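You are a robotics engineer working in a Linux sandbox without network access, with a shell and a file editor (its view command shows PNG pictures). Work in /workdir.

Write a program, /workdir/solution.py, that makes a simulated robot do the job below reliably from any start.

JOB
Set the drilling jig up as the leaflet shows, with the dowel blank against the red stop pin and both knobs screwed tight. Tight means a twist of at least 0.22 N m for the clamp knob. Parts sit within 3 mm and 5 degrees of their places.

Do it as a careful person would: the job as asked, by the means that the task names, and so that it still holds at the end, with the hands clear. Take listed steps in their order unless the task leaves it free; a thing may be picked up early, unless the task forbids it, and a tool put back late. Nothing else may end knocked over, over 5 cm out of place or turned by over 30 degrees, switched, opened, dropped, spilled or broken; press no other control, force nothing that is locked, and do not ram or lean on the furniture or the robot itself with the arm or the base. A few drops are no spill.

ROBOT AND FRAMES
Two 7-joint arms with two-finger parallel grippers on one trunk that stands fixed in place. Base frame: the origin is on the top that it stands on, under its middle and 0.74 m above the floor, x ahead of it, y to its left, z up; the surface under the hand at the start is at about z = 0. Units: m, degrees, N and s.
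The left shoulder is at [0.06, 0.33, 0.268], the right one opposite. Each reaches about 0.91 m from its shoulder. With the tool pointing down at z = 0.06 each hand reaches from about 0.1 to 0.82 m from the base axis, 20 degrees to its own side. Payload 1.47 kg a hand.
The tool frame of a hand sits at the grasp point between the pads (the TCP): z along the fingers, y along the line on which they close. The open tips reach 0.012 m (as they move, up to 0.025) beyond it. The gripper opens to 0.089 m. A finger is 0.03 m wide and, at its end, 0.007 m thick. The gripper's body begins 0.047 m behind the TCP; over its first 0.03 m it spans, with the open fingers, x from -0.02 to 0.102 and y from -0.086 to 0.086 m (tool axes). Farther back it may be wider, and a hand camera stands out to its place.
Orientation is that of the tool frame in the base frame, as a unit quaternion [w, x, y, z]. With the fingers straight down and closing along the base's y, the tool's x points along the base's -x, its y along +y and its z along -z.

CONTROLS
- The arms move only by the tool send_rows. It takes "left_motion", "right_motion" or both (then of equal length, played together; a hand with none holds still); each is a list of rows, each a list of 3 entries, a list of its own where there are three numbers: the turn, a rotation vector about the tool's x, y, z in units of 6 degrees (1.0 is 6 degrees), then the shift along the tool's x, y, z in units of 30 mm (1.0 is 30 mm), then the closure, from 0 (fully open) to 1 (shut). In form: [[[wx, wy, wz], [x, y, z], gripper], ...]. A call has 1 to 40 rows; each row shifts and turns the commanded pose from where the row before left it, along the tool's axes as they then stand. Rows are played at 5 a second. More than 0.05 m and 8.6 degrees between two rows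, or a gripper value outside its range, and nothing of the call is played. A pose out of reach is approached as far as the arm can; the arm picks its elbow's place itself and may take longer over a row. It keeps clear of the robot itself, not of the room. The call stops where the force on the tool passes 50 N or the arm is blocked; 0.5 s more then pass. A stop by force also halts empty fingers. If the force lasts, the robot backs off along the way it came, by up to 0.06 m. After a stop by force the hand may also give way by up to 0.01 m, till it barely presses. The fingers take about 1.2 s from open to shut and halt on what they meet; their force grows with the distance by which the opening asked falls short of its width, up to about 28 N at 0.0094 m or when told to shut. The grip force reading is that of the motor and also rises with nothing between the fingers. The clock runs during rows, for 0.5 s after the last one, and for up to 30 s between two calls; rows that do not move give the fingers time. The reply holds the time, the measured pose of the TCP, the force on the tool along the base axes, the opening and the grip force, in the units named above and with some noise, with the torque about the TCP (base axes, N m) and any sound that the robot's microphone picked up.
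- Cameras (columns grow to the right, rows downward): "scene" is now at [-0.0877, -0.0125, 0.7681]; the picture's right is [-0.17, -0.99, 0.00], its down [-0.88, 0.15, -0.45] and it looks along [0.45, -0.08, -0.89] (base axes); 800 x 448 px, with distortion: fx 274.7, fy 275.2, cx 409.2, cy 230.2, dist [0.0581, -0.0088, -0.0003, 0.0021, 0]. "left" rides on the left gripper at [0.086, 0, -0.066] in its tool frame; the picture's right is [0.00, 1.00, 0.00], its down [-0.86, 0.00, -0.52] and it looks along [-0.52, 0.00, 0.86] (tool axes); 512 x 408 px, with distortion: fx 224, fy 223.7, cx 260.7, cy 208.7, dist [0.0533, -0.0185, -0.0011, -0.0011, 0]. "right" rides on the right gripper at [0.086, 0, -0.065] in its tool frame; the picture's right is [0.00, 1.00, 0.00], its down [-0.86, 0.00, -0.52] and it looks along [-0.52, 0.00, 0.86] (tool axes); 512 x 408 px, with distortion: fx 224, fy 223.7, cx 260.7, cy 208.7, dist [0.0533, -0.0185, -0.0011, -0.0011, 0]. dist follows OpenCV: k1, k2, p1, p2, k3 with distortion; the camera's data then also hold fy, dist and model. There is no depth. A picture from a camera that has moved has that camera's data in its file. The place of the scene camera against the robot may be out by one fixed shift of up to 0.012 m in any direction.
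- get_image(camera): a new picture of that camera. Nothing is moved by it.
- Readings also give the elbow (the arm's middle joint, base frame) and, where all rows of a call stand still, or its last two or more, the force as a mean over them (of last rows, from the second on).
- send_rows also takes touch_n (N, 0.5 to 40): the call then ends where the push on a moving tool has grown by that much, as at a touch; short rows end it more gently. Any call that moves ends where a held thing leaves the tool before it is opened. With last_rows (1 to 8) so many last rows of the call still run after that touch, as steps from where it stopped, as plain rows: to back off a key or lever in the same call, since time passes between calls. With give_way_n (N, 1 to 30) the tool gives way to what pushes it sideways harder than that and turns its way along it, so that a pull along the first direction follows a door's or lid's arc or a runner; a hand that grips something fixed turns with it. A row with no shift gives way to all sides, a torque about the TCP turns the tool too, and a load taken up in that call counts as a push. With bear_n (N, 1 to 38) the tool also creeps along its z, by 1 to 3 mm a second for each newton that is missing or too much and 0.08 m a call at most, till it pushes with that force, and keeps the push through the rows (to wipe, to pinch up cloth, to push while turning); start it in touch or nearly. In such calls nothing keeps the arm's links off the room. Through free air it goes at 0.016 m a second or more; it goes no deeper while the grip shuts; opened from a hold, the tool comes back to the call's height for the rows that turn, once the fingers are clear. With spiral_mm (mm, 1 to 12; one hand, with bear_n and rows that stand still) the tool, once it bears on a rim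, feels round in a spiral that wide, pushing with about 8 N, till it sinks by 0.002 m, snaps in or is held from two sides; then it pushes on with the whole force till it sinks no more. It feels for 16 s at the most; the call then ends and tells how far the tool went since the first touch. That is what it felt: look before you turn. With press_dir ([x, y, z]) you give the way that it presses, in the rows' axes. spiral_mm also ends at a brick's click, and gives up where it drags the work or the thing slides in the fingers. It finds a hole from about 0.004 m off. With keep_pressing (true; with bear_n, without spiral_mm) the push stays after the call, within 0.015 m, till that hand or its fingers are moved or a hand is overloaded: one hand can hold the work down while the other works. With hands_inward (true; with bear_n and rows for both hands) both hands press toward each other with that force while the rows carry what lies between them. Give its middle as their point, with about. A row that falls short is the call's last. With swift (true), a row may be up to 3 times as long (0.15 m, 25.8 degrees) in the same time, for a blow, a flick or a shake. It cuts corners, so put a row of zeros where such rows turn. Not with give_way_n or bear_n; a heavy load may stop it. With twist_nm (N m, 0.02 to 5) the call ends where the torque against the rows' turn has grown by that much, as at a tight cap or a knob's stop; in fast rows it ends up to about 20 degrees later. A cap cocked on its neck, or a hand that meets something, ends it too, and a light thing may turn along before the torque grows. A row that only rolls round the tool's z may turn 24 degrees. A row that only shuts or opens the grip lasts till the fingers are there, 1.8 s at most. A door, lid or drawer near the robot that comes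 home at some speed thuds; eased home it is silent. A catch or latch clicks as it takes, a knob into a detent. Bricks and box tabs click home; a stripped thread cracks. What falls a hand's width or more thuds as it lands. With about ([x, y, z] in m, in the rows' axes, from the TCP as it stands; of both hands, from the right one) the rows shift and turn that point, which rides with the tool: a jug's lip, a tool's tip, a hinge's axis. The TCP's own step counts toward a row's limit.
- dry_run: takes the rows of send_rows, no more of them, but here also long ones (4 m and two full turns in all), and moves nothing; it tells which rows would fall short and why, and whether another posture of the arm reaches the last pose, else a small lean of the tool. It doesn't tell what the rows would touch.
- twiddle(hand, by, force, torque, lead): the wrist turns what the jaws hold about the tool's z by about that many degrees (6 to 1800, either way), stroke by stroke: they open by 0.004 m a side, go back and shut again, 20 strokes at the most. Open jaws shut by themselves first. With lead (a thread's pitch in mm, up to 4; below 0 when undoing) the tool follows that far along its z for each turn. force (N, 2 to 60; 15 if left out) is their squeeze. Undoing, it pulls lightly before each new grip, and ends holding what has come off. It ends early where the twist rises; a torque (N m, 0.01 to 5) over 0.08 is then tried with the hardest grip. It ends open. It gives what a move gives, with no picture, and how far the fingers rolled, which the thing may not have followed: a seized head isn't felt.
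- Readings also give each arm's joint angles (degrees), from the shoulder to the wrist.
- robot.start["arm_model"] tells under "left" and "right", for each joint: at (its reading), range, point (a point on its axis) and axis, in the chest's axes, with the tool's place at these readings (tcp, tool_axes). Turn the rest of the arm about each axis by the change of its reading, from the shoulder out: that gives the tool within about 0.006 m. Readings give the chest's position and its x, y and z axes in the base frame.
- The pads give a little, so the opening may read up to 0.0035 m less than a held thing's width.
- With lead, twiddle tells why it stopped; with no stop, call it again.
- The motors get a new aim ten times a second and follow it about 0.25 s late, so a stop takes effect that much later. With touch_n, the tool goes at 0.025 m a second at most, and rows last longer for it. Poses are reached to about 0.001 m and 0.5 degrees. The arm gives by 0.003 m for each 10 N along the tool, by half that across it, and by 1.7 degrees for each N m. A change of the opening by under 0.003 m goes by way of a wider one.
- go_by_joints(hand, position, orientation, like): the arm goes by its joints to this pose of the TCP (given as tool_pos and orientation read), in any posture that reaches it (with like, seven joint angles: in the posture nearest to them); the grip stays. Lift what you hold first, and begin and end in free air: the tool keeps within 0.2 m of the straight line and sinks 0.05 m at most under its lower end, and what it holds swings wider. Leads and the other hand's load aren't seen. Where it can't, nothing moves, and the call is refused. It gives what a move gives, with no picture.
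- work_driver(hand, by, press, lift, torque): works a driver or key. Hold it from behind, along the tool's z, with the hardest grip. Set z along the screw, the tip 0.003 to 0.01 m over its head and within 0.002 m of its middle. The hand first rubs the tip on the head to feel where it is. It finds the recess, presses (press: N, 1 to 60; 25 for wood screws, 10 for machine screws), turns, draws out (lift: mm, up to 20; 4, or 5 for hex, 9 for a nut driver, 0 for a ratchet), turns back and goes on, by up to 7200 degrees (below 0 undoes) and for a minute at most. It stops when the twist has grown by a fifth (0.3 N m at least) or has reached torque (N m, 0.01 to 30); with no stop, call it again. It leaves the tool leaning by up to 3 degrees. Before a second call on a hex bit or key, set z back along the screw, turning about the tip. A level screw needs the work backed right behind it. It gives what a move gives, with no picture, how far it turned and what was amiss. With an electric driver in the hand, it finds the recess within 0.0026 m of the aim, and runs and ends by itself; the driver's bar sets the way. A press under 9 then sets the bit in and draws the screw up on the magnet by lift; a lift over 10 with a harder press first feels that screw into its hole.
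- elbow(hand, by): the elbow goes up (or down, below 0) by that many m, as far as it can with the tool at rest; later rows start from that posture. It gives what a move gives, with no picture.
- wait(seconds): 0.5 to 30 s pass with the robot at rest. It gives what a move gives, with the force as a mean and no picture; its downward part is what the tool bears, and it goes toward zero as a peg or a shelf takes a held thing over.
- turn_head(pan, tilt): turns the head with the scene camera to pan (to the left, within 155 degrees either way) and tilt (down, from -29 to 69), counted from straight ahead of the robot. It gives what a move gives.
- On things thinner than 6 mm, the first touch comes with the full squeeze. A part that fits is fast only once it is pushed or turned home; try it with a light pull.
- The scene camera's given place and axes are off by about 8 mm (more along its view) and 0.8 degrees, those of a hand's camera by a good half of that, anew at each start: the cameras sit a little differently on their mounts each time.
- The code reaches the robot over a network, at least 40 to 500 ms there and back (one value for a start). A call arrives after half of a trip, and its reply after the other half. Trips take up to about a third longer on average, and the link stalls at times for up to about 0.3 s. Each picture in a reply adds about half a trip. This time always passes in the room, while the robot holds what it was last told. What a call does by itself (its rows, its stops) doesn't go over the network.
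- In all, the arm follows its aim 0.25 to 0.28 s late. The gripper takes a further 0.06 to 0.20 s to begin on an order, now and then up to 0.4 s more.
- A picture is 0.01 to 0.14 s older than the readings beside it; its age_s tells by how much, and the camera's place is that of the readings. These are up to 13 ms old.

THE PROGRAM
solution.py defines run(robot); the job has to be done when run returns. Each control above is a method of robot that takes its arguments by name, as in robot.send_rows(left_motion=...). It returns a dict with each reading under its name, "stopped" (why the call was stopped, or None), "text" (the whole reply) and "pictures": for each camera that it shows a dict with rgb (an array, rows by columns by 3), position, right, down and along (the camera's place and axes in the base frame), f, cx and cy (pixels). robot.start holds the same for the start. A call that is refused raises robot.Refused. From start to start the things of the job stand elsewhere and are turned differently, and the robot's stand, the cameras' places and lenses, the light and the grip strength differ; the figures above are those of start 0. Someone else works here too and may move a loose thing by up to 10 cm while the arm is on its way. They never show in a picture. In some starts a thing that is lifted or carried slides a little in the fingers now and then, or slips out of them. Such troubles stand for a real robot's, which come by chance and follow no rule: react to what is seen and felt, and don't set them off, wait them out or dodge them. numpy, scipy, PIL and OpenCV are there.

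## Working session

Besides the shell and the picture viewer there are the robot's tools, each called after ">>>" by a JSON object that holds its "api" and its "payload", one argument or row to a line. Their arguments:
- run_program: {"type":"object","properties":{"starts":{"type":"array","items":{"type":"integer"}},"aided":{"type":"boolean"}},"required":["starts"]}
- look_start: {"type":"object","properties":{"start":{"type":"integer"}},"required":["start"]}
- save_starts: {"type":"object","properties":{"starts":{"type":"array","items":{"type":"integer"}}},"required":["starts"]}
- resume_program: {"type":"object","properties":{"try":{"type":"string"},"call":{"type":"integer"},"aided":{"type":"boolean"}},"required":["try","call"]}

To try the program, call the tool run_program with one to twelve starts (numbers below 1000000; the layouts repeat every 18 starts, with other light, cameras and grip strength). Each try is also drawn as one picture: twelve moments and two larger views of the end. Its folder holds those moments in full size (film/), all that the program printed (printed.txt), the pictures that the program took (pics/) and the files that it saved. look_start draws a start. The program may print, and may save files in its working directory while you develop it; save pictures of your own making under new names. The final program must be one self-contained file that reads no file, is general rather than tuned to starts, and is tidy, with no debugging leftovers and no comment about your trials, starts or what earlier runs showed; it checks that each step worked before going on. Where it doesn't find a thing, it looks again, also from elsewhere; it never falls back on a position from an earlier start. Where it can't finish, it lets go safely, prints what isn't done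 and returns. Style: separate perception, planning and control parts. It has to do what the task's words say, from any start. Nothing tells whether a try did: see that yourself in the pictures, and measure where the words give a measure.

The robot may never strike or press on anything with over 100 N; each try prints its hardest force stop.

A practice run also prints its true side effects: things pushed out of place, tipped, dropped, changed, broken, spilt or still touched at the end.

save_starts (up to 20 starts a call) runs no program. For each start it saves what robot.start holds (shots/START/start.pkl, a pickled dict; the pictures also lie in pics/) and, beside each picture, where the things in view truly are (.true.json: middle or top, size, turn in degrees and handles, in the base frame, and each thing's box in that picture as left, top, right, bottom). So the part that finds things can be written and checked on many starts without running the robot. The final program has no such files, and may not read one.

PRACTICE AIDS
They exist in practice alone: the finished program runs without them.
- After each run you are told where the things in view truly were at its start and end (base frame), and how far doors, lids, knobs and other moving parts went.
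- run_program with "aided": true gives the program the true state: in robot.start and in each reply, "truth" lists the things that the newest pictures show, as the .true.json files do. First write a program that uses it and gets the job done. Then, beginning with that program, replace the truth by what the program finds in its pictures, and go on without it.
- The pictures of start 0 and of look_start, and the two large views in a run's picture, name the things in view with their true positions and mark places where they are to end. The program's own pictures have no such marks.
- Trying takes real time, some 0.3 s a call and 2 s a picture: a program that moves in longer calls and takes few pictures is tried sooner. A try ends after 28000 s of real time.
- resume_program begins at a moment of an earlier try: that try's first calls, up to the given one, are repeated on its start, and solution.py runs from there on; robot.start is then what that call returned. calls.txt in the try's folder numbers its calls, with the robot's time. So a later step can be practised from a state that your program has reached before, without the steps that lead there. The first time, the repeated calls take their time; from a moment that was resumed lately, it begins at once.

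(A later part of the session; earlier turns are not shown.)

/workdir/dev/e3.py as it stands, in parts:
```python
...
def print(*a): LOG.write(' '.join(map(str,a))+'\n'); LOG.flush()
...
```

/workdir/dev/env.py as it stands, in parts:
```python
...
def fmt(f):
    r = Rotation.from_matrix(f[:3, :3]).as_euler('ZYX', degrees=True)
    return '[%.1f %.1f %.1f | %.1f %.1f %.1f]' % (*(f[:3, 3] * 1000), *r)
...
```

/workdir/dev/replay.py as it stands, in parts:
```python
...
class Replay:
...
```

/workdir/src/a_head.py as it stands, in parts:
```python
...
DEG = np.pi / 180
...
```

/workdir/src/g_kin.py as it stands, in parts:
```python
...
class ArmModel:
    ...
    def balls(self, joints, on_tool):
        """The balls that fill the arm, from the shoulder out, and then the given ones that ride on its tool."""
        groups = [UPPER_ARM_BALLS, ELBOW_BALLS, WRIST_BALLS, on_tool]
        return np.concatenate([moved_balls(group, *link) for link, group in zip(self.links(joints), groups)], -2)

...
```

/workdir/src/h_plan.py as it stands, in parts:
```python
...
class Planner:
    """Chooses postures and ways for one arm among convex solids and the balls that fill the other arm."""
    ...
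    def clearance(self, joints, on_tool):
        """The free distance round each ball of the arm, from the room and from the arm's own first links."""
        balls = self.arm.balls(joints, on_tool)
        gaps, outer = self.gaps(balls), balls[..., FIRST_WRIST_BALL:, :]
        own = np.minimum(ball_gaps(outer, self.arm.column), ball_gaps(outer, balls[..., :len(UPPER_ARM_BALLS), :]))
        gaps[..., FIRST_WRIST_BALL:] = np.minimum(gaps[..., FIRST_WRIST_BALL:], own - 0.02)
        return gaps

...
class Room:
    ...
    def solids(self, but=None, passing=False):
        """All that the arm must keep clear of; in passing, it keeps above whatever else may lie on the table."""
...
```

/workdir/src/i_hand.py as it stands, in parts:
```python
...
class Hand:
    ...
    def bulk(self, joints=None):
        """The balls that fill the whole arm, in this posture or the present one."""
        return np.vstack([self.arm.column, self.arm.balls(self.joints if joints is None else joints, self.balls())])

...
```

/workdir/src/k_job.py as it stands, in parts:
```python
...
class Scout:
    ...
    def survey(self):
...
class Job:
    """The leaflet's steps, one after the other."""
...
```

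```bash
cd /workdir && cat tmp/t5.py dev/fake.py dev/replay.py | head -120
```

```text
exec(open('dev/env.py').read());exec(open('dev/fake.py').read())
_d=dbg;dbg=lambda*a:None
KN={'grooved backer':BACKER,'tail cradle':CRADLE,'stop pin':PIN,'dowel blank':DOWEL,'guide bridge':BRIDGE,'drill bushing':BUSHING,'thick washer':WASHER,'clamp knob':KNOB}
def make(s):
    job=Job(Fake(s));room=job.room;V=start_views(job.crew.robot.start)
    b=find_base(V);room.base=upright(round((b[0,3]-0.035)/0.05)*0.05+0.035,round((b[1,3]+0.03)/0.05)*0.05-0.03,0,-90*DEG)
    room.leaflets=find_leaflets(V);room.wall=find_wall([V[1]],room.base,room.fixtures());room.doubt=0
    for t in truth_of(s):
        f=upright(*t['centre'][:2],t['foot_top_z'][0],t['yaw']*DEG)
        if t['name'] in KN:
            P=[p for p in room.parts if p.kind is KN[t['name']] and p.frame is None]
            if P: P[0].frame=f
        if t['name']=='pin stand': room.holders[PIN]=(PIN_STAND.shape,f)
        if t['name']=='single dowel rest': room.holders[DOWEL]=(DOWEL_REST,f)
    return job
def lean(g): return np.arctan2(-g[0,2],-g[2,2])/DEG
if __name__=='__main__':
  for s in map(int,sys.argv[1:]):
    job=make(s);room=job.room;o=[]
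    for p in room.parts:
        if p.frame is not None:
            t=time.time();T=job.mover(p).best()
            o.append('%s:%s'%(p.kind.name.split()[-1][:4],T and '%s%.0f%s%s'%(T.side[0],T.cost,'/%d'%round(lean(T.grip)) if abs(lean(T.grip))>1 else '','' if T.to_seat else 'R'))+('(%.0fs)'%(time.time()-t) if time.time()-t>5 else ''))
        p.frame=room.seat(p)
    print(s,fmt(room.base)[:13],round(room.wall/MM),*o,flush=True)
# kinematic stand-in for the robot, to catch errors before a try
class Fake:
    class Refused(Exception): pass
    def __init__(s,i):
        s.start=pickle.load(open(f'shots/{i}/start.pkl','rb'));s.start['truth']=truth_of(i);s.r=dict(s.start)
        s.M={h:ArmModel(s.start['arm_model'][h],np.array(s.start['chest position'])) for h in('left','right')}
    def go_by_joints(s,hand,position,orientation,like):
        s.r.update({hand+'_tool_pos':position,hand+'_orientation':orientation,hand+'_joint angles':like});return dict(s.r)
    def send_rows(s,**k): return dict(s.r)
    def get_image(s,camera): return dict(s.r)
# replays a recorded try offline as long as the calls agree in kind
class Replay:
    class Refused(Exception): pass
    def __init__(s,path,echo=False): s.C=load_calls(path);s.start=s.C[0][2];s.n=0;s.echo=echo
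    def __getattr__(s,name):
        def f(**k):
            s.n+=1
            if s.n>=len(s.C) or s.C[s.n][0]!=name: raise SystemExit(f'diverged at {s.n}: {name}')
            r=s.C[s.n][2]
            if isinstance(r,str): raise s.Refused(r)
            return r
        return f
```

```bash
cd /workdir && cat > tmp/r1.py <<'E'
exec(open('dev/env.py').read());exec(open('dev/replay.py').read())
restore=lambda j:False
job=Job(Replay('runs/015_start101'))
try: job.scout.survey()
except Trouble as e: print(e)
h=job.crew.right;room=job.room
print(fmt(h.tool),h.joints/DEG,[fmt(f) for f in room.leaflets],room.back)
P=Planner(h.arm,room.solids(None,passing=True),job.crew.left.bulk())
goal=np.array([38,1,0,103,0,75,38])*DEG
for n,j in(('s',h.joints),('g',goal)):
    c=P.clearance(j,h.balls());print(n,c.min()*1000,c.argmin(),h.arm.balls(j,h.balls())[c.argmin()])
for t in np.linspace(0,1,13):
    j=h.joints+t*(goal-h.joints);c=P.clearance(j,h.balls());print(round(t,2),round(c.min()*1000),c.argmin(),h.arm.balls(j,h.balls())[c.argmin()])
E
python3 tmp/r1.py | tail -17; grep -h -A1 'spiral' runs/015_start1{00,13}/log.txt | grep -v '^--' | sed 's/J\[[^]]*\]//; s/{[^}]*}//' | cut -c1-230 | head -8; grep -h leaflets runs/01[05]*/log.txt | sed 's/np.float64//g' | awk 'NR%2==0'
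```

```text
there is no free way for the right arm
[379.6 -264.9 329.0 | 180.0 0.0 180.0] [  17.5  -29.9   -4.5  128.    -2.3   81.8 -166.1] ['[532.3 636.5 -0.0 | -1.5 0.0 -0.0]', '[517.8 -33.4 -0.0 | 0.3 0.0 0.0]'] 0.710775381622788
s -28.24658359152616 8 [-0.019 -0.43   0.545  0.048]
g 53.89810515224024 8 [ 0.147 -0.348  0.56   0.048]
0.0 -28 8 [-0.019 -0.43   0.545  0.048]
0.08 -26 8 [-0.003 -0.428  0.55   0.048]
0.17 -23 8 [ 0.012 -0.425  0.554  0.048]
0.25 -19 8 [ 0.027 -0.421  0.558  0.048]
0.33 -14 8 [ 0.042 -0.416  0.56   0.048]
0.42 -8 8 [ 0.056 -0.41   0.563  0.048]
0.5 -2 8 [ 0.071 -0.404  0.564  0.048]
0.58 6 8 [ 0.085 -0.396  0.565  0.048]
0.67 14 8 [ 0.098 -0.388  0.565  0.048]
0.75 23 8 [ 0.112 -0.379  0.565  0.048]
0.83 33 8 [ 0.124 -0.369  0.564  0.048]
0.92 43 8 [ 0.136 -0.359  0.562  0.048]
1.0 54 8 [ 0.147 -0.348  0.56   0.048]
  #83 send_ L t196 [334.0 17.2 33.0 | 179.8 0.7 -179.7] gap84.0 F[3.3 -9.5 4.4] M[0.15 0.04 0.23]  n5  the left tool went since the first touch: [-0.0008, 0.001, -0.0003]
   at [ 0.5 -0.3 -0.5] entry 7.8
  #132 send_ R t296 [334.4 92.2 71.0 | 44.8 -0.4 -179.8] gap11.6 F[-0.9 -1.0 0.4] M[-0.01 -0.01 0.0]  n5  the right tool went since the first touch: [-0.0003, -0.0007, -0.0151] row 5: it sank and bears again, or is held from two s
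   at [ 0.4  0.2 -0.2] entry 16.4
  #191 send_ R t423 [335.1 36.1 111.6 | 0.1 -1.0 -179.7] gap27.6 F[1.0 -0.6 0.8] M[-0.03 -0.02 0.0]  n5  the right tool went since the first touch: [0.0003, 0.0005, -0.0005] row 5: it sank and bears again, or is held from two side
   at [1.1 0.9 2.3] entry 19.7
  #193 send_ R t434 [333.3 34.7 111.6 | -0.1 -1.1 -179.0] gap27.6 F[1.2 1.3 0.8] M[0.02 -0.03 0.01]  n5  the right tool went since the first touch: [-0.0018, -0.0022, -0.0002] row 5: it sank and bears again, or is held from two si
   at [-0.6  0.   2.3] entry 19.7
   leaflets ['[470.0 -36.0 ', '[686.0 552.0 '] [(0.76), (0.47)]
   leaflets ['[518.0 -64.0 ', '[522.0 584.0 '] [(0.78), (0.39)]
   leaflets ['[522.0 -136.0', '[522.0 532.0 '] [(0.7), (0.46)]
   leaflets ['[522.0 -140.0', '[522.0 532.0 '] [(0.81), (0.44)]
   leaflets ['[522.0 -36.0 ', '[522.0 636.0 '] [(0.79), (0.42)]
   leaflets ['[422.0 352.0 ', '[638.0 -16.0 '] [(0.8), (0.74)]
   leaflets ['[530.0 600.0 ', '[522.0 -84.0 '] [(0.79), (0.59)]
   leaflets ['[510.0 -88.0 ', '[538.0 580.0 '] [(0.81), (0.73)]
   leaflets ['[526.0 -32.0 ', '[522.0 604.0 '] [(0.72), (0.67)]
   leaflets ['[530.0 532.0 ', '[518.0 -128.0'] [(0.69), (0.6)]
   leaflets ['[530.0 -128.0', '[534.0 548.0 '] [(0.87), (0.85)]
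```

```bash
cd /workdir; ls; wc -l src/*.py; ls runs | tail -20; nproc
```

```text
dev
pics
runs
shots
solution.py
src
src_bak1
src_bak2
start0
tmp
  112 src/a_head.py
   92 src/b_shape.py
  239 src/c_parts.py
  120 src/d_view.py
   79 src/e_fit.py
  238 src/f_find.py
  116 src/g_kin.py
  370 src/h_plan.py
  178 src/i_hand.py
  103 src/j_crew.py
  373 src/k_job.py
 2020 total
008_start7
009_start12
009_start13
009_start7
010_start12
010_start2
010_start5
010_start7
011_start2
012_start2
013_start2
014_start12
015_start100
015_start101
015_start103
015_start105
015_start108
015_start112
015_start113
015_start115
2
```

```bash
cd /workdir; cat src/a_head.py src/b_shape.py src/c_parts.py src/d_view.py
```

```text
"""Sets the drilling jig up as its leaflet shows and screws both clamp knobs tight.

Geometry:    frames, and the shapes of the kit's parts.
Perception:  finds the jig, the loose parts and the room in the hands' pictures, by fitting the shapes' edges.
Planning:    arm postures, grasps and paths that keep clear of the room.
Control:     guarded moves of one hand.
The job:     the leaflet's steps, each one checked before the next begins.

Units are metres, radians and newtons. A pose is a 4 x 4 matrix in the robot's base frame unless stated.
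"""
import itertools
from contextlib import suppress
from dataclasses import dataclass
from functools import cached_property

import cv2
import numpy as np
from scipy import ndimage
from scipy.optimize import least_squares
from scipy.spatial.transform import Rotation

MM = 0.001
DEG = np.pi / 180
UP = np.array([0.0, 0.0, 1.0])


# ======================================================================================================================
# Geometry
# ======================================================================================================================

def wrap(angle, period=2 * np.pi):
    return (angle + period / 2) % period - period / 2


def rot_y(angle):
    c, s = np.cos(angle), np.sin(angle)
    o = np.zeros_like(c)
    return np.stack([c, o, s, o, o + 1, o, -s, o, c], -1).reshape(np.shape(angle) + (3, 3))


def rot_z(angle):
    c, s = np.cos(angle), np.sin(angle)
    o = np.zeros_like(c)
    return np.stack([c, -s, o, s, c, o, o, o, o + 1], -1).reshape(np.shape(angle) + (3, 3))


def pose(position=(0, 0, 0), rotation=None):
    result = np.eye(4)
    result[:3, 3] = position
    if rotation is not None:
        result[:3, :3] = rotation
    return result


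def upright(x=0.0, y=0.0, z=0.0, yaw=0.0):
    return pose((x, y, z), rot_z(yaw))


def hanging(position, yaw):
    """The tool with its fingers straight down and its x axis (the camera's side) heading along yaw."""
    return pose(position, rot_z(yaw) @ np.diag([1.0, -1.0, -1.0]))


def nudge(values):
    """The pose for a shift and a rotation vector."""
    return pose(values[:3], Rotation.from_rotvec(values[3:]).as_matrix())


def inverse(frame):
    return pose(-frame[:3, :3].T @ frame[:3, 3], frame[:3, :3].T)


def shifted(frame, shift):
    return pose(frame[:3, 3] + shift, frame[:3, :3])


def carry(frame, points):
    return np.asarray(points) @ frame[:3, :3].T + frame[:3, 3]


def yaw_of(frame):
    return np.arctan2(frame[1, 0], frame[0, 0])


def tilt_of(frame):
    return np.arccos(np.clip(frame[2, 2], -1, 1))


def separation(first, second):
    """The distance and the angle between two poses."""
    return (np.linalg.norm(first[:3, 3] - second[:3, 3]),
            Rotation.from_matrix(first[:3, :3].T @ second[:3, :3]).magnitude())


def circle(radius, count):
    angles = np.arange(count) * 2 * np.pi / count
    return np.reshape(radius, (-1, 1)) * np.c_[np.cos(angles), np.sin(angles)]


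def rectangle(x0, x1, y0, y1):
    return np.array([[x0, y0], [x1, y0], [x1, y1], [x0, y1]], float)


def at_height(outline, z):
    return np.c_[outline, np.full(len(outline), z)]


def table_grid(x_range, y_range, step, z=0.0):
    """Points on a level, with rows along x and columns along y."""
    x, y = np.meshgrid(np.arange(*x_range, step), np.arange(*y_range, step), indexing="ij")
    return np.dstack([x, y, np.full(x.shape, z)])


class Shape:
    """A rigid thing as the edges that show in a picture and the convex solids that hide them. Built in millimetres."""

    def __init__(self, spacing=3.0):
        self.spacing = spacing
        self.points = np.zeros((0, 3))
        self.tangents = np.zeros((0, 3))
        self.rods = []
        self.solids = []
        self.hulls = []

    @property
    def corners(self):
        return np.vstack(self.hulls)

    def _add(self, points, tangents):
        self.points = np.vstack([self.points, points * MM])
        self.tangents = np.vstack([self.tangents, tangents / np.linalg.norm(tangents, axis=1, keepdims=True)])

    def _along(self, start, end):
        length = np.linalg.norm(np.subtract(end, start))
        margin = min(1.5 / length, 0.4)
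        share = np.linspace(margin, 1 - margin, max(2, round(length / self.spacing)))
        return start + share[:, None] * np.subtract(end, start)

    def line(self, start, end):
        points = self._along(start, end)
        self._add(points, np.tile(np.subtract(end, start), (len(points), 1)))

    def loop(self, corners):
        for start, end in zip(corners, np.roll(corners, -1, 0)):
            self.line(start, end)

    def curve(self, points):
        self._add(points, np.roll(points, -1, 0) - np.roll(points, 1, 0))

    def ring(self, x, y, z, radius, count=28):
        self.curve(at_height(circle(radius, count) + (x, y), z))

    def solid(self, near, far):
        """The convex prism between two like polygons."""
        corners = np.vstack([near, far]) * MM
        axis = far[0] - near[0]
        normals = np.vstack([np.cross(np.roll(near, -1, 0) - near, axis), axis, -axis])
        normals /= np.linalg.norm(normals, axis=1, keepdims=True)
        anchors = np.vstack([near, far[:1], near[:1]]) * MM
        normals *= np.sign(np.sum(normals * (anchors - corners.mean(0)), 1))[:, None]
        self.solids.append((normals, np.sum(normals * anchors, 1)))
        self.hulls.append(corners)

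    def block(self, outline, z0, z1):
        self.solid(at_height(outline, z0), at_height(outline, z1))

    def prism(self, near, far):
        """The edges of the prism between two like polygons, but for those of the near one."""
        self.loop(far)
        for start, end in zip(near, far):
            self.line(start, end)

    def rod(self, start, end, radius):
        """A round bar, whose outline depends on where it is seen from."""
        axis = np.subtract(end, start) / np.linalg.norm(np.subtract(end, start))
        across = np.cross(axis, (0, 1, 0))
        section = circle(radius, 16) @ np.array([across, np.cross(axis, across)])
        self.solid(start + section, end + section)
        self.rods.append((self._along(start, end) * MM, axis, radius * MM))

    def edges(self, eye):
        """Points on the edges and outlines that face the eye, and their directions."""
        points, tangents = [self.points], [self.tangents]
        for centres, axis, radius in self.rods:
            toward = eye - centres[0] - axis * ((eye - centres[0]) @ axis)
            reach = max(np.linalg.norm(toward), 1.01 * radius)
            for side in (1, -1):
                sideways = side * np.sqrt(reach ** 2 - radius ** 2) * np.cross(axis, toward)
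                points.append(centres + radius * (radius * toward + sideways) / reach ** 2)
                tangents.append(np.tile(axis, (len(centres), 1)))
        points, tangents = np.vstack(points), np.vstack(tangents)
        seen = ~self.hides(points, eye, -0.2 * MM)
        return points[seen], tangents[seen]

    def hides(self, points, eye, growth):
        """Which points lie in or behind the solids, grown by a margin."""
        hidden = np.zeros(len(points), bool)
        for normals, offsets in self.solids:
            closing = (eye - points) @ normals.T
            closing[np.abs(closing) < 1e-12] = 1e-12
            share = (offsets + growth - points @ normals.T) / closing
            hidden |= np.where(closing < 0, share, 0).max(1) < np.where(closing > 0, share, 1).min(1)
        return hidden



# The jig's frame has its origin on the table under the base's middle, and x toward the cradle's end.
PLATE_TOP, POCKET_FLOOR, POST_TOP, STUD_TOP, SOCKET_TOP = 17.75, 10.0, 60.65, 100.2, 26.4
CLAMP_X, STUD_Y, BUSHING_X, CRADLE_X, SOCKET_X = -46.3, 52.9, 19.0, 107.2, -122.3
THREAD_START, PITCH = 98.0, 1.25


def base_shape():
    shape, plate = Shape(5), rectangle(-147, 147, -71.5, 71.5)
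    shape.prism(at_height(plate, 0), at_height(plate, PLATE_TOP))
    shape.block(plate, 0, PLATE_TOP)
    for x, half in ((CLAMP_X, 42.7), (CRADLE_X, 15.6)):
        shape.loop(at_height(rectangle(x - half, x + half, -25.6, 25.6), PLATE_TOP))
    for side in (1, -1):
        post = rectangle(-17.6, 17.6, -15.7, 15.7) + (CLAMP_X, side * STUD_Y)
        shape.prism(at_height(post, PLATE_TOP), at_height(post, POST_TOP))
        shape.block(post, PLATE_TOP, POST_TOP)
        shape.rod((CLAMP_X, side * STUD_Y, POST_TOP), (CLAMP_X, side * STUD_Y, STUD_TOP - 0.5), 3.9)
        shape.ring(CLAMP_X, side * STUD_Y, STUD_TOP, 3.0, 12)
        for end in (1, -1):
            shape.ring(end * 132.2, side * 56.9, 18.1, 4.1, 12)
    shape.ring(SOCKET_X, 0, SOCKET_TOP, 10.7)
    shape.ring(SOCKET_X, 0, SOCKET_TOP, 6.45, 20)
    shape.block(circle(10.7, 12) + (SOCKET_X, 0), PLATE_TOP, SOCKET_TOP)
    return shape


def vee_shape(half_length):
    shape = Shape()
    profile = np.array([(-24.9, 0), (24.9, 0), (24.9, 28.8), (17.2, 28.8), (0, 11.7), (-17.2, 28.8), (-24.9, 28.8)])
    flank = np.array([(-2, 0), (24.9, 0), (24.9, 28.8), (17.2, 28.8), (-2, 9.7)])

    def ends(outline):
        return [np.c_[np.full(len(outline), x), outline] for x in (-half_length, half_length)]

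    shape.prism(*ends(profile))
    shape.loop(ends(profile)[0])
    for side in (1, -1):
        shape.solid(*ends(flank * (side, 1)))
    return shape


def bridge_shape():
    shape = Shape()
    half = np.array([(39.8, -20), (39.8, 20), (18, 20), (18, 68.8), (-18, 68.8), (-18, 20)])
    outline = np.vstack([half, -half])
    shape.prism(at_height(outline, 0), at_height(outline, 22))
    shape.block(rectangle(-39.8, 39.8, -20, 20), 0, 22)
    shape.block(rectangle(-18, 18, -68.8, 68.8), 0, 22)
    for side in (1, -1):
        shape.ring(side * BUSHING_X, 0, 22, 11.1)
        shape.ring(0, side * STUD_Y, 22, 4.4, 16)
    return shape


def knob_shape():
    shape = Shape()
    lobes = circle(15.33 + 1.36 * np.cos(6 * np.arange(48) * 2 * np.pi / 48), 48)
    shape.curve(at_height(lobes, 17.6))
    shape.curve(at_height(lobes, 3))
    shape.ring(0, 0, 17.6, 6.1, 20)
    shape.ring(0, 0, 17.6, 4.0, 16)
    shape.block(lobes[::8], 3, 17.6)
    shape.block(circle(6.1, 8), 0, 3)
    return shape


def bushing_shape():
    shape = Shape()
    shape.rod((0, 0, 20.6), (0, 0, 30.3), 13.7)
    shape.rod((0, 0, 0), (0, 0, 20.6), 10.8)
    shape.ring(0, 0, 30.3, 13.7, 36)
    shape.ring(0, 0, 30.8, 8.5)
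    shape.ring(0, 0, 20.6, 13.7)
    shape.ring(0, 0, 0.8, 10.8)
    return shape


def washer_shape():
    shape = Shape()
    shape.ring(0, 0, 7.6, 12.85, 36)
    shape.ring(0, 0, 0, 12.7, 36)
    shape.ring(0, 0, 7.6, 4.8, 20)
    shape.block(circle(12.7, 24), 0, 7.6)
    return shape


def pin_shape():
    shape = Shape(2)
    shape.rod((0, 0, 36.1), (0, 0, 56.2), 5.9)
    shape.rod((0, 0, 0), (0, 0, 36.1), 5.9)
    shape.ring(0, 0, 56.2, 6.1, 20)
    shape.ring(0, 0, 36.1, 5.9, 20)
    return shape


def dowel_shape():
    shape = Shape(6)
    shape.rod((-127, 0, 16), (127, 0, 16), 16)
    for x in (-127, 127):
        shape.curve(np.c_[np.full(32, x), circle(16, 32) + (0, 16)])
    return shape


def box_shape(x, y, z):
    shape = Shape()
    shape.prism(*(at_height(rectangle(-x / 2, x / 2, -y / 2, y / 2), level) for level in (0, z)))
    shape.block(rectangle(-x / 2, x / 2, -y / 2, y / 2), 0, z)
    return shape


def leaflet_shape():
    """A standing leaflet, from the middle of its foot, with x into its face."""
    shape = Shape(12)
    left, right = (np.array([(0, y, 0), (195, y, 0), (150, y, 265), (140, y, 265)], float) for y in (210, -210))
    shape.loop(np.array([left[0], left[3], right[3], right[0]]))
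    shape.solid(left, right)
    return shape


def stand_shape():
    """The robot's own stand: its turntable, the plate on it, the pole that bears the head, and the arms' flanges."""
    shape = Shape()
    for y in (330, -330):
        shape.block(circle(65, 16) + (60, y), 0, 10)
    shape.block(circle(64, 12) + (-5, 0), 0, 90)
    shape.block(rectangle(-60, 87, -32, 32), 0, 117)
    shape.rod((-10, 0, 110), (-160, 0, 740), 24)
    return shape


FULL_GAP = 0.0887


def finger_shape(gap):
    """The fingers and their links at this opening, in the tool's frame."""
    shape, half, tip = Shape(), gap / 2 / MM, tip_reach(gap) / MM
    for side in (1, -1):
        shape.block(rectangle(-15, 15, side * half, side * (half + 13)), tip - 50, tip)
        shape.block(rectangle(-16, 16, side * (half - 10), side * (half + 45)), -90, tip - 48)
    return shape


def tip_reach(gap):
    """How far the fingertips lie beyond the grasp point at this opening."""
    return np.interp(gap, [0.0, 0.012, 0.03, 0.053, 0.07, 0.089], [0.025, 0.025, 0.0243, 0.0215, 0.018, 0.012])


BASE, LEAFLET, STAND = base_shape(), leaflet_shape(), stand_shape()


@dataclass(frozen=True)
class Pinch:
    """A way to hold a part, in its own frame (mm and degrees)."""
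    contact: tuple  # the point midway between the pads
    floor: float    # how low the fingertips may reach when the part is in the jig
    heading: float  # of the tool's x axis
    width: float
    cost: float = 0.0


@dataclass(frozen=True, eq=False)
class Kind:
    """A sort of part. Its frame has the origin under its middle, as it stands in the jig."""
    name: str
    shape: Shape
    colour: str
    marks: list          # points (mm) that show in its colour from any side
    period: float        # the turn about z (degrees) that leaves it looking the same; 0 if any does
    pinches: tuple = ()
    tumbles: tuple = ()  # the turns about x and y (degrees) in which it may come to rest after a fall
    perch: float = 0.0   # how high (mm) its holder keeps it above the table
    sure: float = 0.42   # the likeness from which a fit is believed

    def lying(self, tumble=(0, 0), level=0.0):
        """The part's pose when it rests on a level in this tumble, with its middle over the origin."""
        frame = nudge(np.r_[0, 0, 0, np.array(tumble) * DEG, 0])
        corners = carry(frame, self.shape.corners)
        return shifted(frame, np.r_[-(corners.min(0) + corners.max(0))[:2] / 2, level - corners[:, 2].min()])


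def mirrored(x, y, z):
    return [(x, y, z), (-x, y, z), (x, -y, z), (-x, -y, z)]


BLOCK_TUMBLES = ((90, 0), (0, 90), (180, 0))
JIG = Kind("base", BASE, "brown", mirrored(60, 40, 17), 360)
PIN_STAND = Kind("pin stand", box_shape(40, 40, 16), "pale wood", mirrored(13, 13, 12), 90)
BACKER = Kind("backer", vee_shape(41.8), "pale wood", mirrored(25, 15, 18), 180,
              (Pinch((0, 0, 14), 9.5, 90, 83.6), Pinch((0, 0, 18), 10, 0, 49.8, 1)), BLOCK_TUMBLES)
CRADLE = Kind("tail cradle", vee_shape(14.9), "teal", mirrored(6, 16, 18), 180,
              (Pinch((0, 0, 18), 11, 0, 49.8), Pinch((0, 0, 14), 9.5, 90, 29.8, 0.5)), BLOCK_TUMBLES)
PIN = Kind("stop pin", pin_shape(), "red", [(0, 0, z) for z in (44, 48, 52)], 0,
           (Pinch((0, 0, 48), 36, 0, 11.8),), ((0, 90),), perch=4)
DOWEL = Kind("dowel blank", dowel_shape(), "pale wood", [(x, 0, 16) for x in (-110, -30, 30, 110)], 180,
             (Pinch((7, 0, 16), 8, 0, 32), Pinch((7, 0, 16), 8, 180, 32)), perch=12, sure=0.5)
BRIDGE = Kind("guide bridge", bridge_shape(), "pale wood", mirrored(10, 35, 11) + mirrored(34, 14, 11), 180,
              (Pinch((0, 0, 13), 4, 90, 79.6), Pinch((0, 38, 13), 4, 90, 36, 3), Pinch((0, 38, 13), 4, -90, 36, 3)))
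BUSHING = Kind("drill bushing", bushing_shape(), "grey", mirrored(6, 6, 18), 0,
               (Pinch((0, 0, 27), 22, 0, 27.4),), ((0, 83), (0, 180)))
WASHER = Kind("washer", washer_shape(), "grey", mirrored(6, 6, 6), 0, (Pinch((0, 0, 6), 1.3, 0, 26),), sure=0.55)
KNOB = Kind("clamp knob", knob_shape(), "grey", mirrored(8, 8, 11), 60,
            (Pinch((0, 0, 12), 4, 0, 34), Pinch((0, 0, 12), 4, 30, 34)), ((0, 90), (0, 180)), sure=0.48)
DOWEL_REST = box_shape(174, 46, 12)


@dataclass(eq=False)
class Part:
    """One part of the kit, with its seat in the jig's frame (mm) and the height at which it meets what guides it."""
    kind: Kind
    seat: tuple
    entry: float
    frame: np.ndarray = None  # its pose, if it is known
    trail: np.ndarray = None  # else a point near which it should be
    seated: bool = False
    tight: bool = False

    @property
    def done(self):
        return self.tight if self.kind is KNOB else self.seated

    def lose(self, trail):
        self.frame, self.trail, self.seated = None, trail, False


def kit():
    """The parts in the order of the leaflet's steps."""
    dowel_foot = POCKET_FLOOR + 11.7 + 16 * (np.sqrt(2) - 1)
    bridge_foot = max(dowel_foot + 32, POST_TOP)
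    bridge_top = bridge_foot + 22
    return [Part(BACKER, (CLAMP_X, 0, POCKET_FLOOR), PLATE_TOP),
            Part(CRADLE, (CRADLE_X, 0, POCKET_FLOOR), PLATE_TOP),
            Part(PIN, (SOCKET_X, 0, 10), SOCKET_TOP),
            Part(DOWEL, (SOCKET_X + 5.9 + 127, 0, dowel_foot), dowel_foot + 6),
            Part(BRIDGE, (CLAMP_X, 0, bridge_foot), STUD_TOP),
            *(Part(BUSHING, (CLAMP_X + x, 0, bridge_top - 19.7), bridge_top) for x in (-BUSHING_X, BUSHING_X)),
            *(Part(WASHER, (CLAMP_X, y, bridge_top), STUD_TOP) for y in (-STUD_Y, STUD_Y)),
            *(Part(KNOB, (CLAMP_X, y, bridge_top + 7.8), STUD_TOP) for y in (-STUD_Y, STUD_Y))]

# ======================================================================================================================
# Perception
# ======================================================================================================================

class Camera:
    """A lens, and where it sits on its tool."""

    def __init__(self, picture, tool):
        self.focal = np.array([picture["f"], picture.get("fy", picture["f"])])
        self.centre = np.array([picture["cx"], picture["cy"]])
        self.distortion = np.array(picture.get("dist", np.zeros(5)), float)
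        axes = np.c_[picture["right"], picture["down"], picture["along"]]
        self.mount = inverse(tool) @ pose(picture["position"], Rotation.from_matrix(axes).as_matrix())

    def project(self, points):
        """The pixels of points in the camera's frame; those behind it land far outside the picture."""
        flat = points[..., :2] / np.maximum(points[..., 2:], 1e-4)
        x, y = flat[..., 0], flat[..., 1]
        k1, k2, p1, p2, k3 = self.distortion
        r2 = np.minimum(x * x + y * y, 3.5)
        gain = 1 + r2 * (k1 + r2 * (k2 + r2 * k3))
        bent = np.stack([x * gain + 2 * p1 * x * y + p2 * (r2 + 2 * x * x),
                         y * gain + p1 * (r2 + 2 * y * y) + 2 * p2 * x * y], -1)
        return np.where(points[..., 2:] > 1e-4, np.clip(bent * self.focal + self.centre, -9e3, 9e3), -9e3)


class View:
    """One picture, with the pose of the tool that took it and the shapes and balls that may block its sight."""

    def __init__(self, rgb, camera, tool, blockers=(), balls=np.zeros((0, 4))):
        self.rgb = np.asarray(rgb, np.float32)
        self.smooth = cv2.GaussianBlur(self.rgb, (0, 0), 0.7)
        self.camera, self.tool, self.blockers, self.balls = camera, tool, list(blockers), balls
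        self._slopes = {}

    @property
    def eye(self):
        return self.tool @ self.camera.mount

    @cached_property
    def tones(self):
        """For each pixel its redness and yellowness, counted from the table's grey, and its brightness."""
        red, green, blue = np.moveaxis(np.log(self.smooth + 8), 2, 0)
        tones = np.dstack([red - green, green - blue, (red + green + blue) / 3])
        table = table_grid((0, 0.6), (-0.7, 0.5), 0.01).reshape(-1, 3)
        seen = sample(tones[..., :2], self.pixels(table[self.shows(table)]))
        tones[..., :2] -= np.median(np.vstack([seen[np.abs(seen - 0.02).max(1) < 0.13], (0, 0)]), 0)
        return tones

    def pixels(self, points):
        return self.camera.project(carry(inverse(self.eye), points))

    def shows(self, points, blockers=()):
        """Which points are inside the picture and not blocked."""
        pixels, eye = self.pixels(points), self.eye[:3, 3]
        seen = np.all((pixels > 3) & (pixels < np.array(self.rgb.shape[1::-1]) - 4), 1)
        rays, centres = points[seen] - eye, self.balls[:, :3] - eye
        lengths = np.linalg.norm(rays, axis=1, keepdims=True)
        nearest = rays @ centres.T / lengths
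        pierced = np.sum(centres ** 2, 1) - nearest ** 2 < self.balls[:, 3] ** 2
        seen[seen] = ~np.any(pierced & (nearest > 0) & (nearest < lengths), 1)
        for shape, frame in [*self.blockers, *blockers]:
            back = inverse(frame)
            seen[seen] = ~shape.hides(carry(back, points[seen]), carry(back, eye), 1 * MM)
        return seen

    def edges(self, shape, frame, blockers=()):
        """The shape's edge points in sight (in its own frame), their pixels and the edges' normals in the picture."""
        points, tangents = shape.edges(carry(inverse(frame), self.eye[:3, 3]))
        seen = self.shows(carry(frame, points), blockers)
        points, tangents = points[seen], tangents[seen]
        pixels = self.pixels(carry(frame, points))
        steps = self.pixels(carry(frame, points + 0.1 * MM * tangents)) - pixels
        normals = steps[:, ::-1] * (1, -1) / (np.linalg.norm(steps, axis=1, keepdims=True) + 1e-12)
        return points, pixels, normals

    def edginess(self, pixels, normals, blur):
        """How clearly the picture has an edge with these normals at these pixels (-1 to 1)."""
        if blur not in self._slopes:
            soft = cv2.GaussianBlur(self.rgb, (0, 0), blur)
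            gx, gy = (cv2.Sobel(soft, -1, *order, scale=max(blur, 1) / 8) for order in ((1, 0), (0, 1)))
            xx, xy, yy = (gx * gx).sum(2), (gx * gy).sum(2), (gy * gy).sum(2)
            self._slopes[blur] = np.dstack([xx - yy, 2 * xy]) / (xx + yy + EDGE_CONTRAST ** 2)[..., None]
        slopes = sample(self._slopes[blur], pixels, cv2.INTER_LINEAR)
        nx, ny = normals[..., 0], normals[..., 1]
        return slopes[..., 0] * (nx * nx - ny * ny) + slopes[..., 1] * 2 * nx * ny

    def contrast(self, pixels, normals):
        """The change of colour per pixel along the normals."""
        first, second = sample(self.smooth, pixels - 0.6 * normals), sample(self.smooth, pixels + 0.6 * normals)
        return np.linalg.norm(second - first, axis=-1) / 1.2

    def nearest_edges(self, pixels, normals, reach):
        """How far along each normal the picture's best edge within reach lies, and how distinct it is (0 to 1)."""
        step = 0.25 if reach < 5 else 0.5
        offsets = np.arange(-reach - step, reach + 1.5 * step, step)
        spots = pixels[:, None] + offsets[:, None] * normals[:, None]
        profile = self.contrast(spots, normals[:, None])
        inner = profile[:, 1:-1]
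        peaks = (inner >= profile[:, :-2]) & (inner > profile[:, 2:])
        merit = np.sqrt(inner) * peaks * np.exp(-(offsets[1:-1] / reach) ** 2)
        rows, best = np.arange(len(pixels)), merit.argmax(1) + 1
        before, top, after = profile[rows, best - 1], profile[rows, best], profile[rows, best + 1]
        fine = np.clip((after - before) / np.maximum(4 * top - 2 * before - 2 * after, 1e-6), -0.5, 0.5)
        distinct = top ** 2 / (top ** 2 + EDGE_CONTRAST ** 2) * (merit.max(1) > 0)
        return offsets[best] + step * fine, distinct


EDGE_CONTRAST = 6.0


def sample(image, pixels, interpolation=cv2.INTER_CUBIC):
    """The image's values at pixels with fractions."""
    flat = np.reshape(pixels, (-1, 2)).astype(np.float32)
    padded = np.zeros((len(flat) // 1024 + 1, 1024, 2), np.float32)
    padded.reshape(-1, 2)[:len(flat)] = flat
    values = cv2.remap(image, padded, None, interpolation, borderMode=cv2.BORDER_REPLICATE)
    return values.reshape((-1,) + image.shape[2:])[:len(flat)].reshape(np.shape(pixels)[:-1] + image.shape[2:])
```

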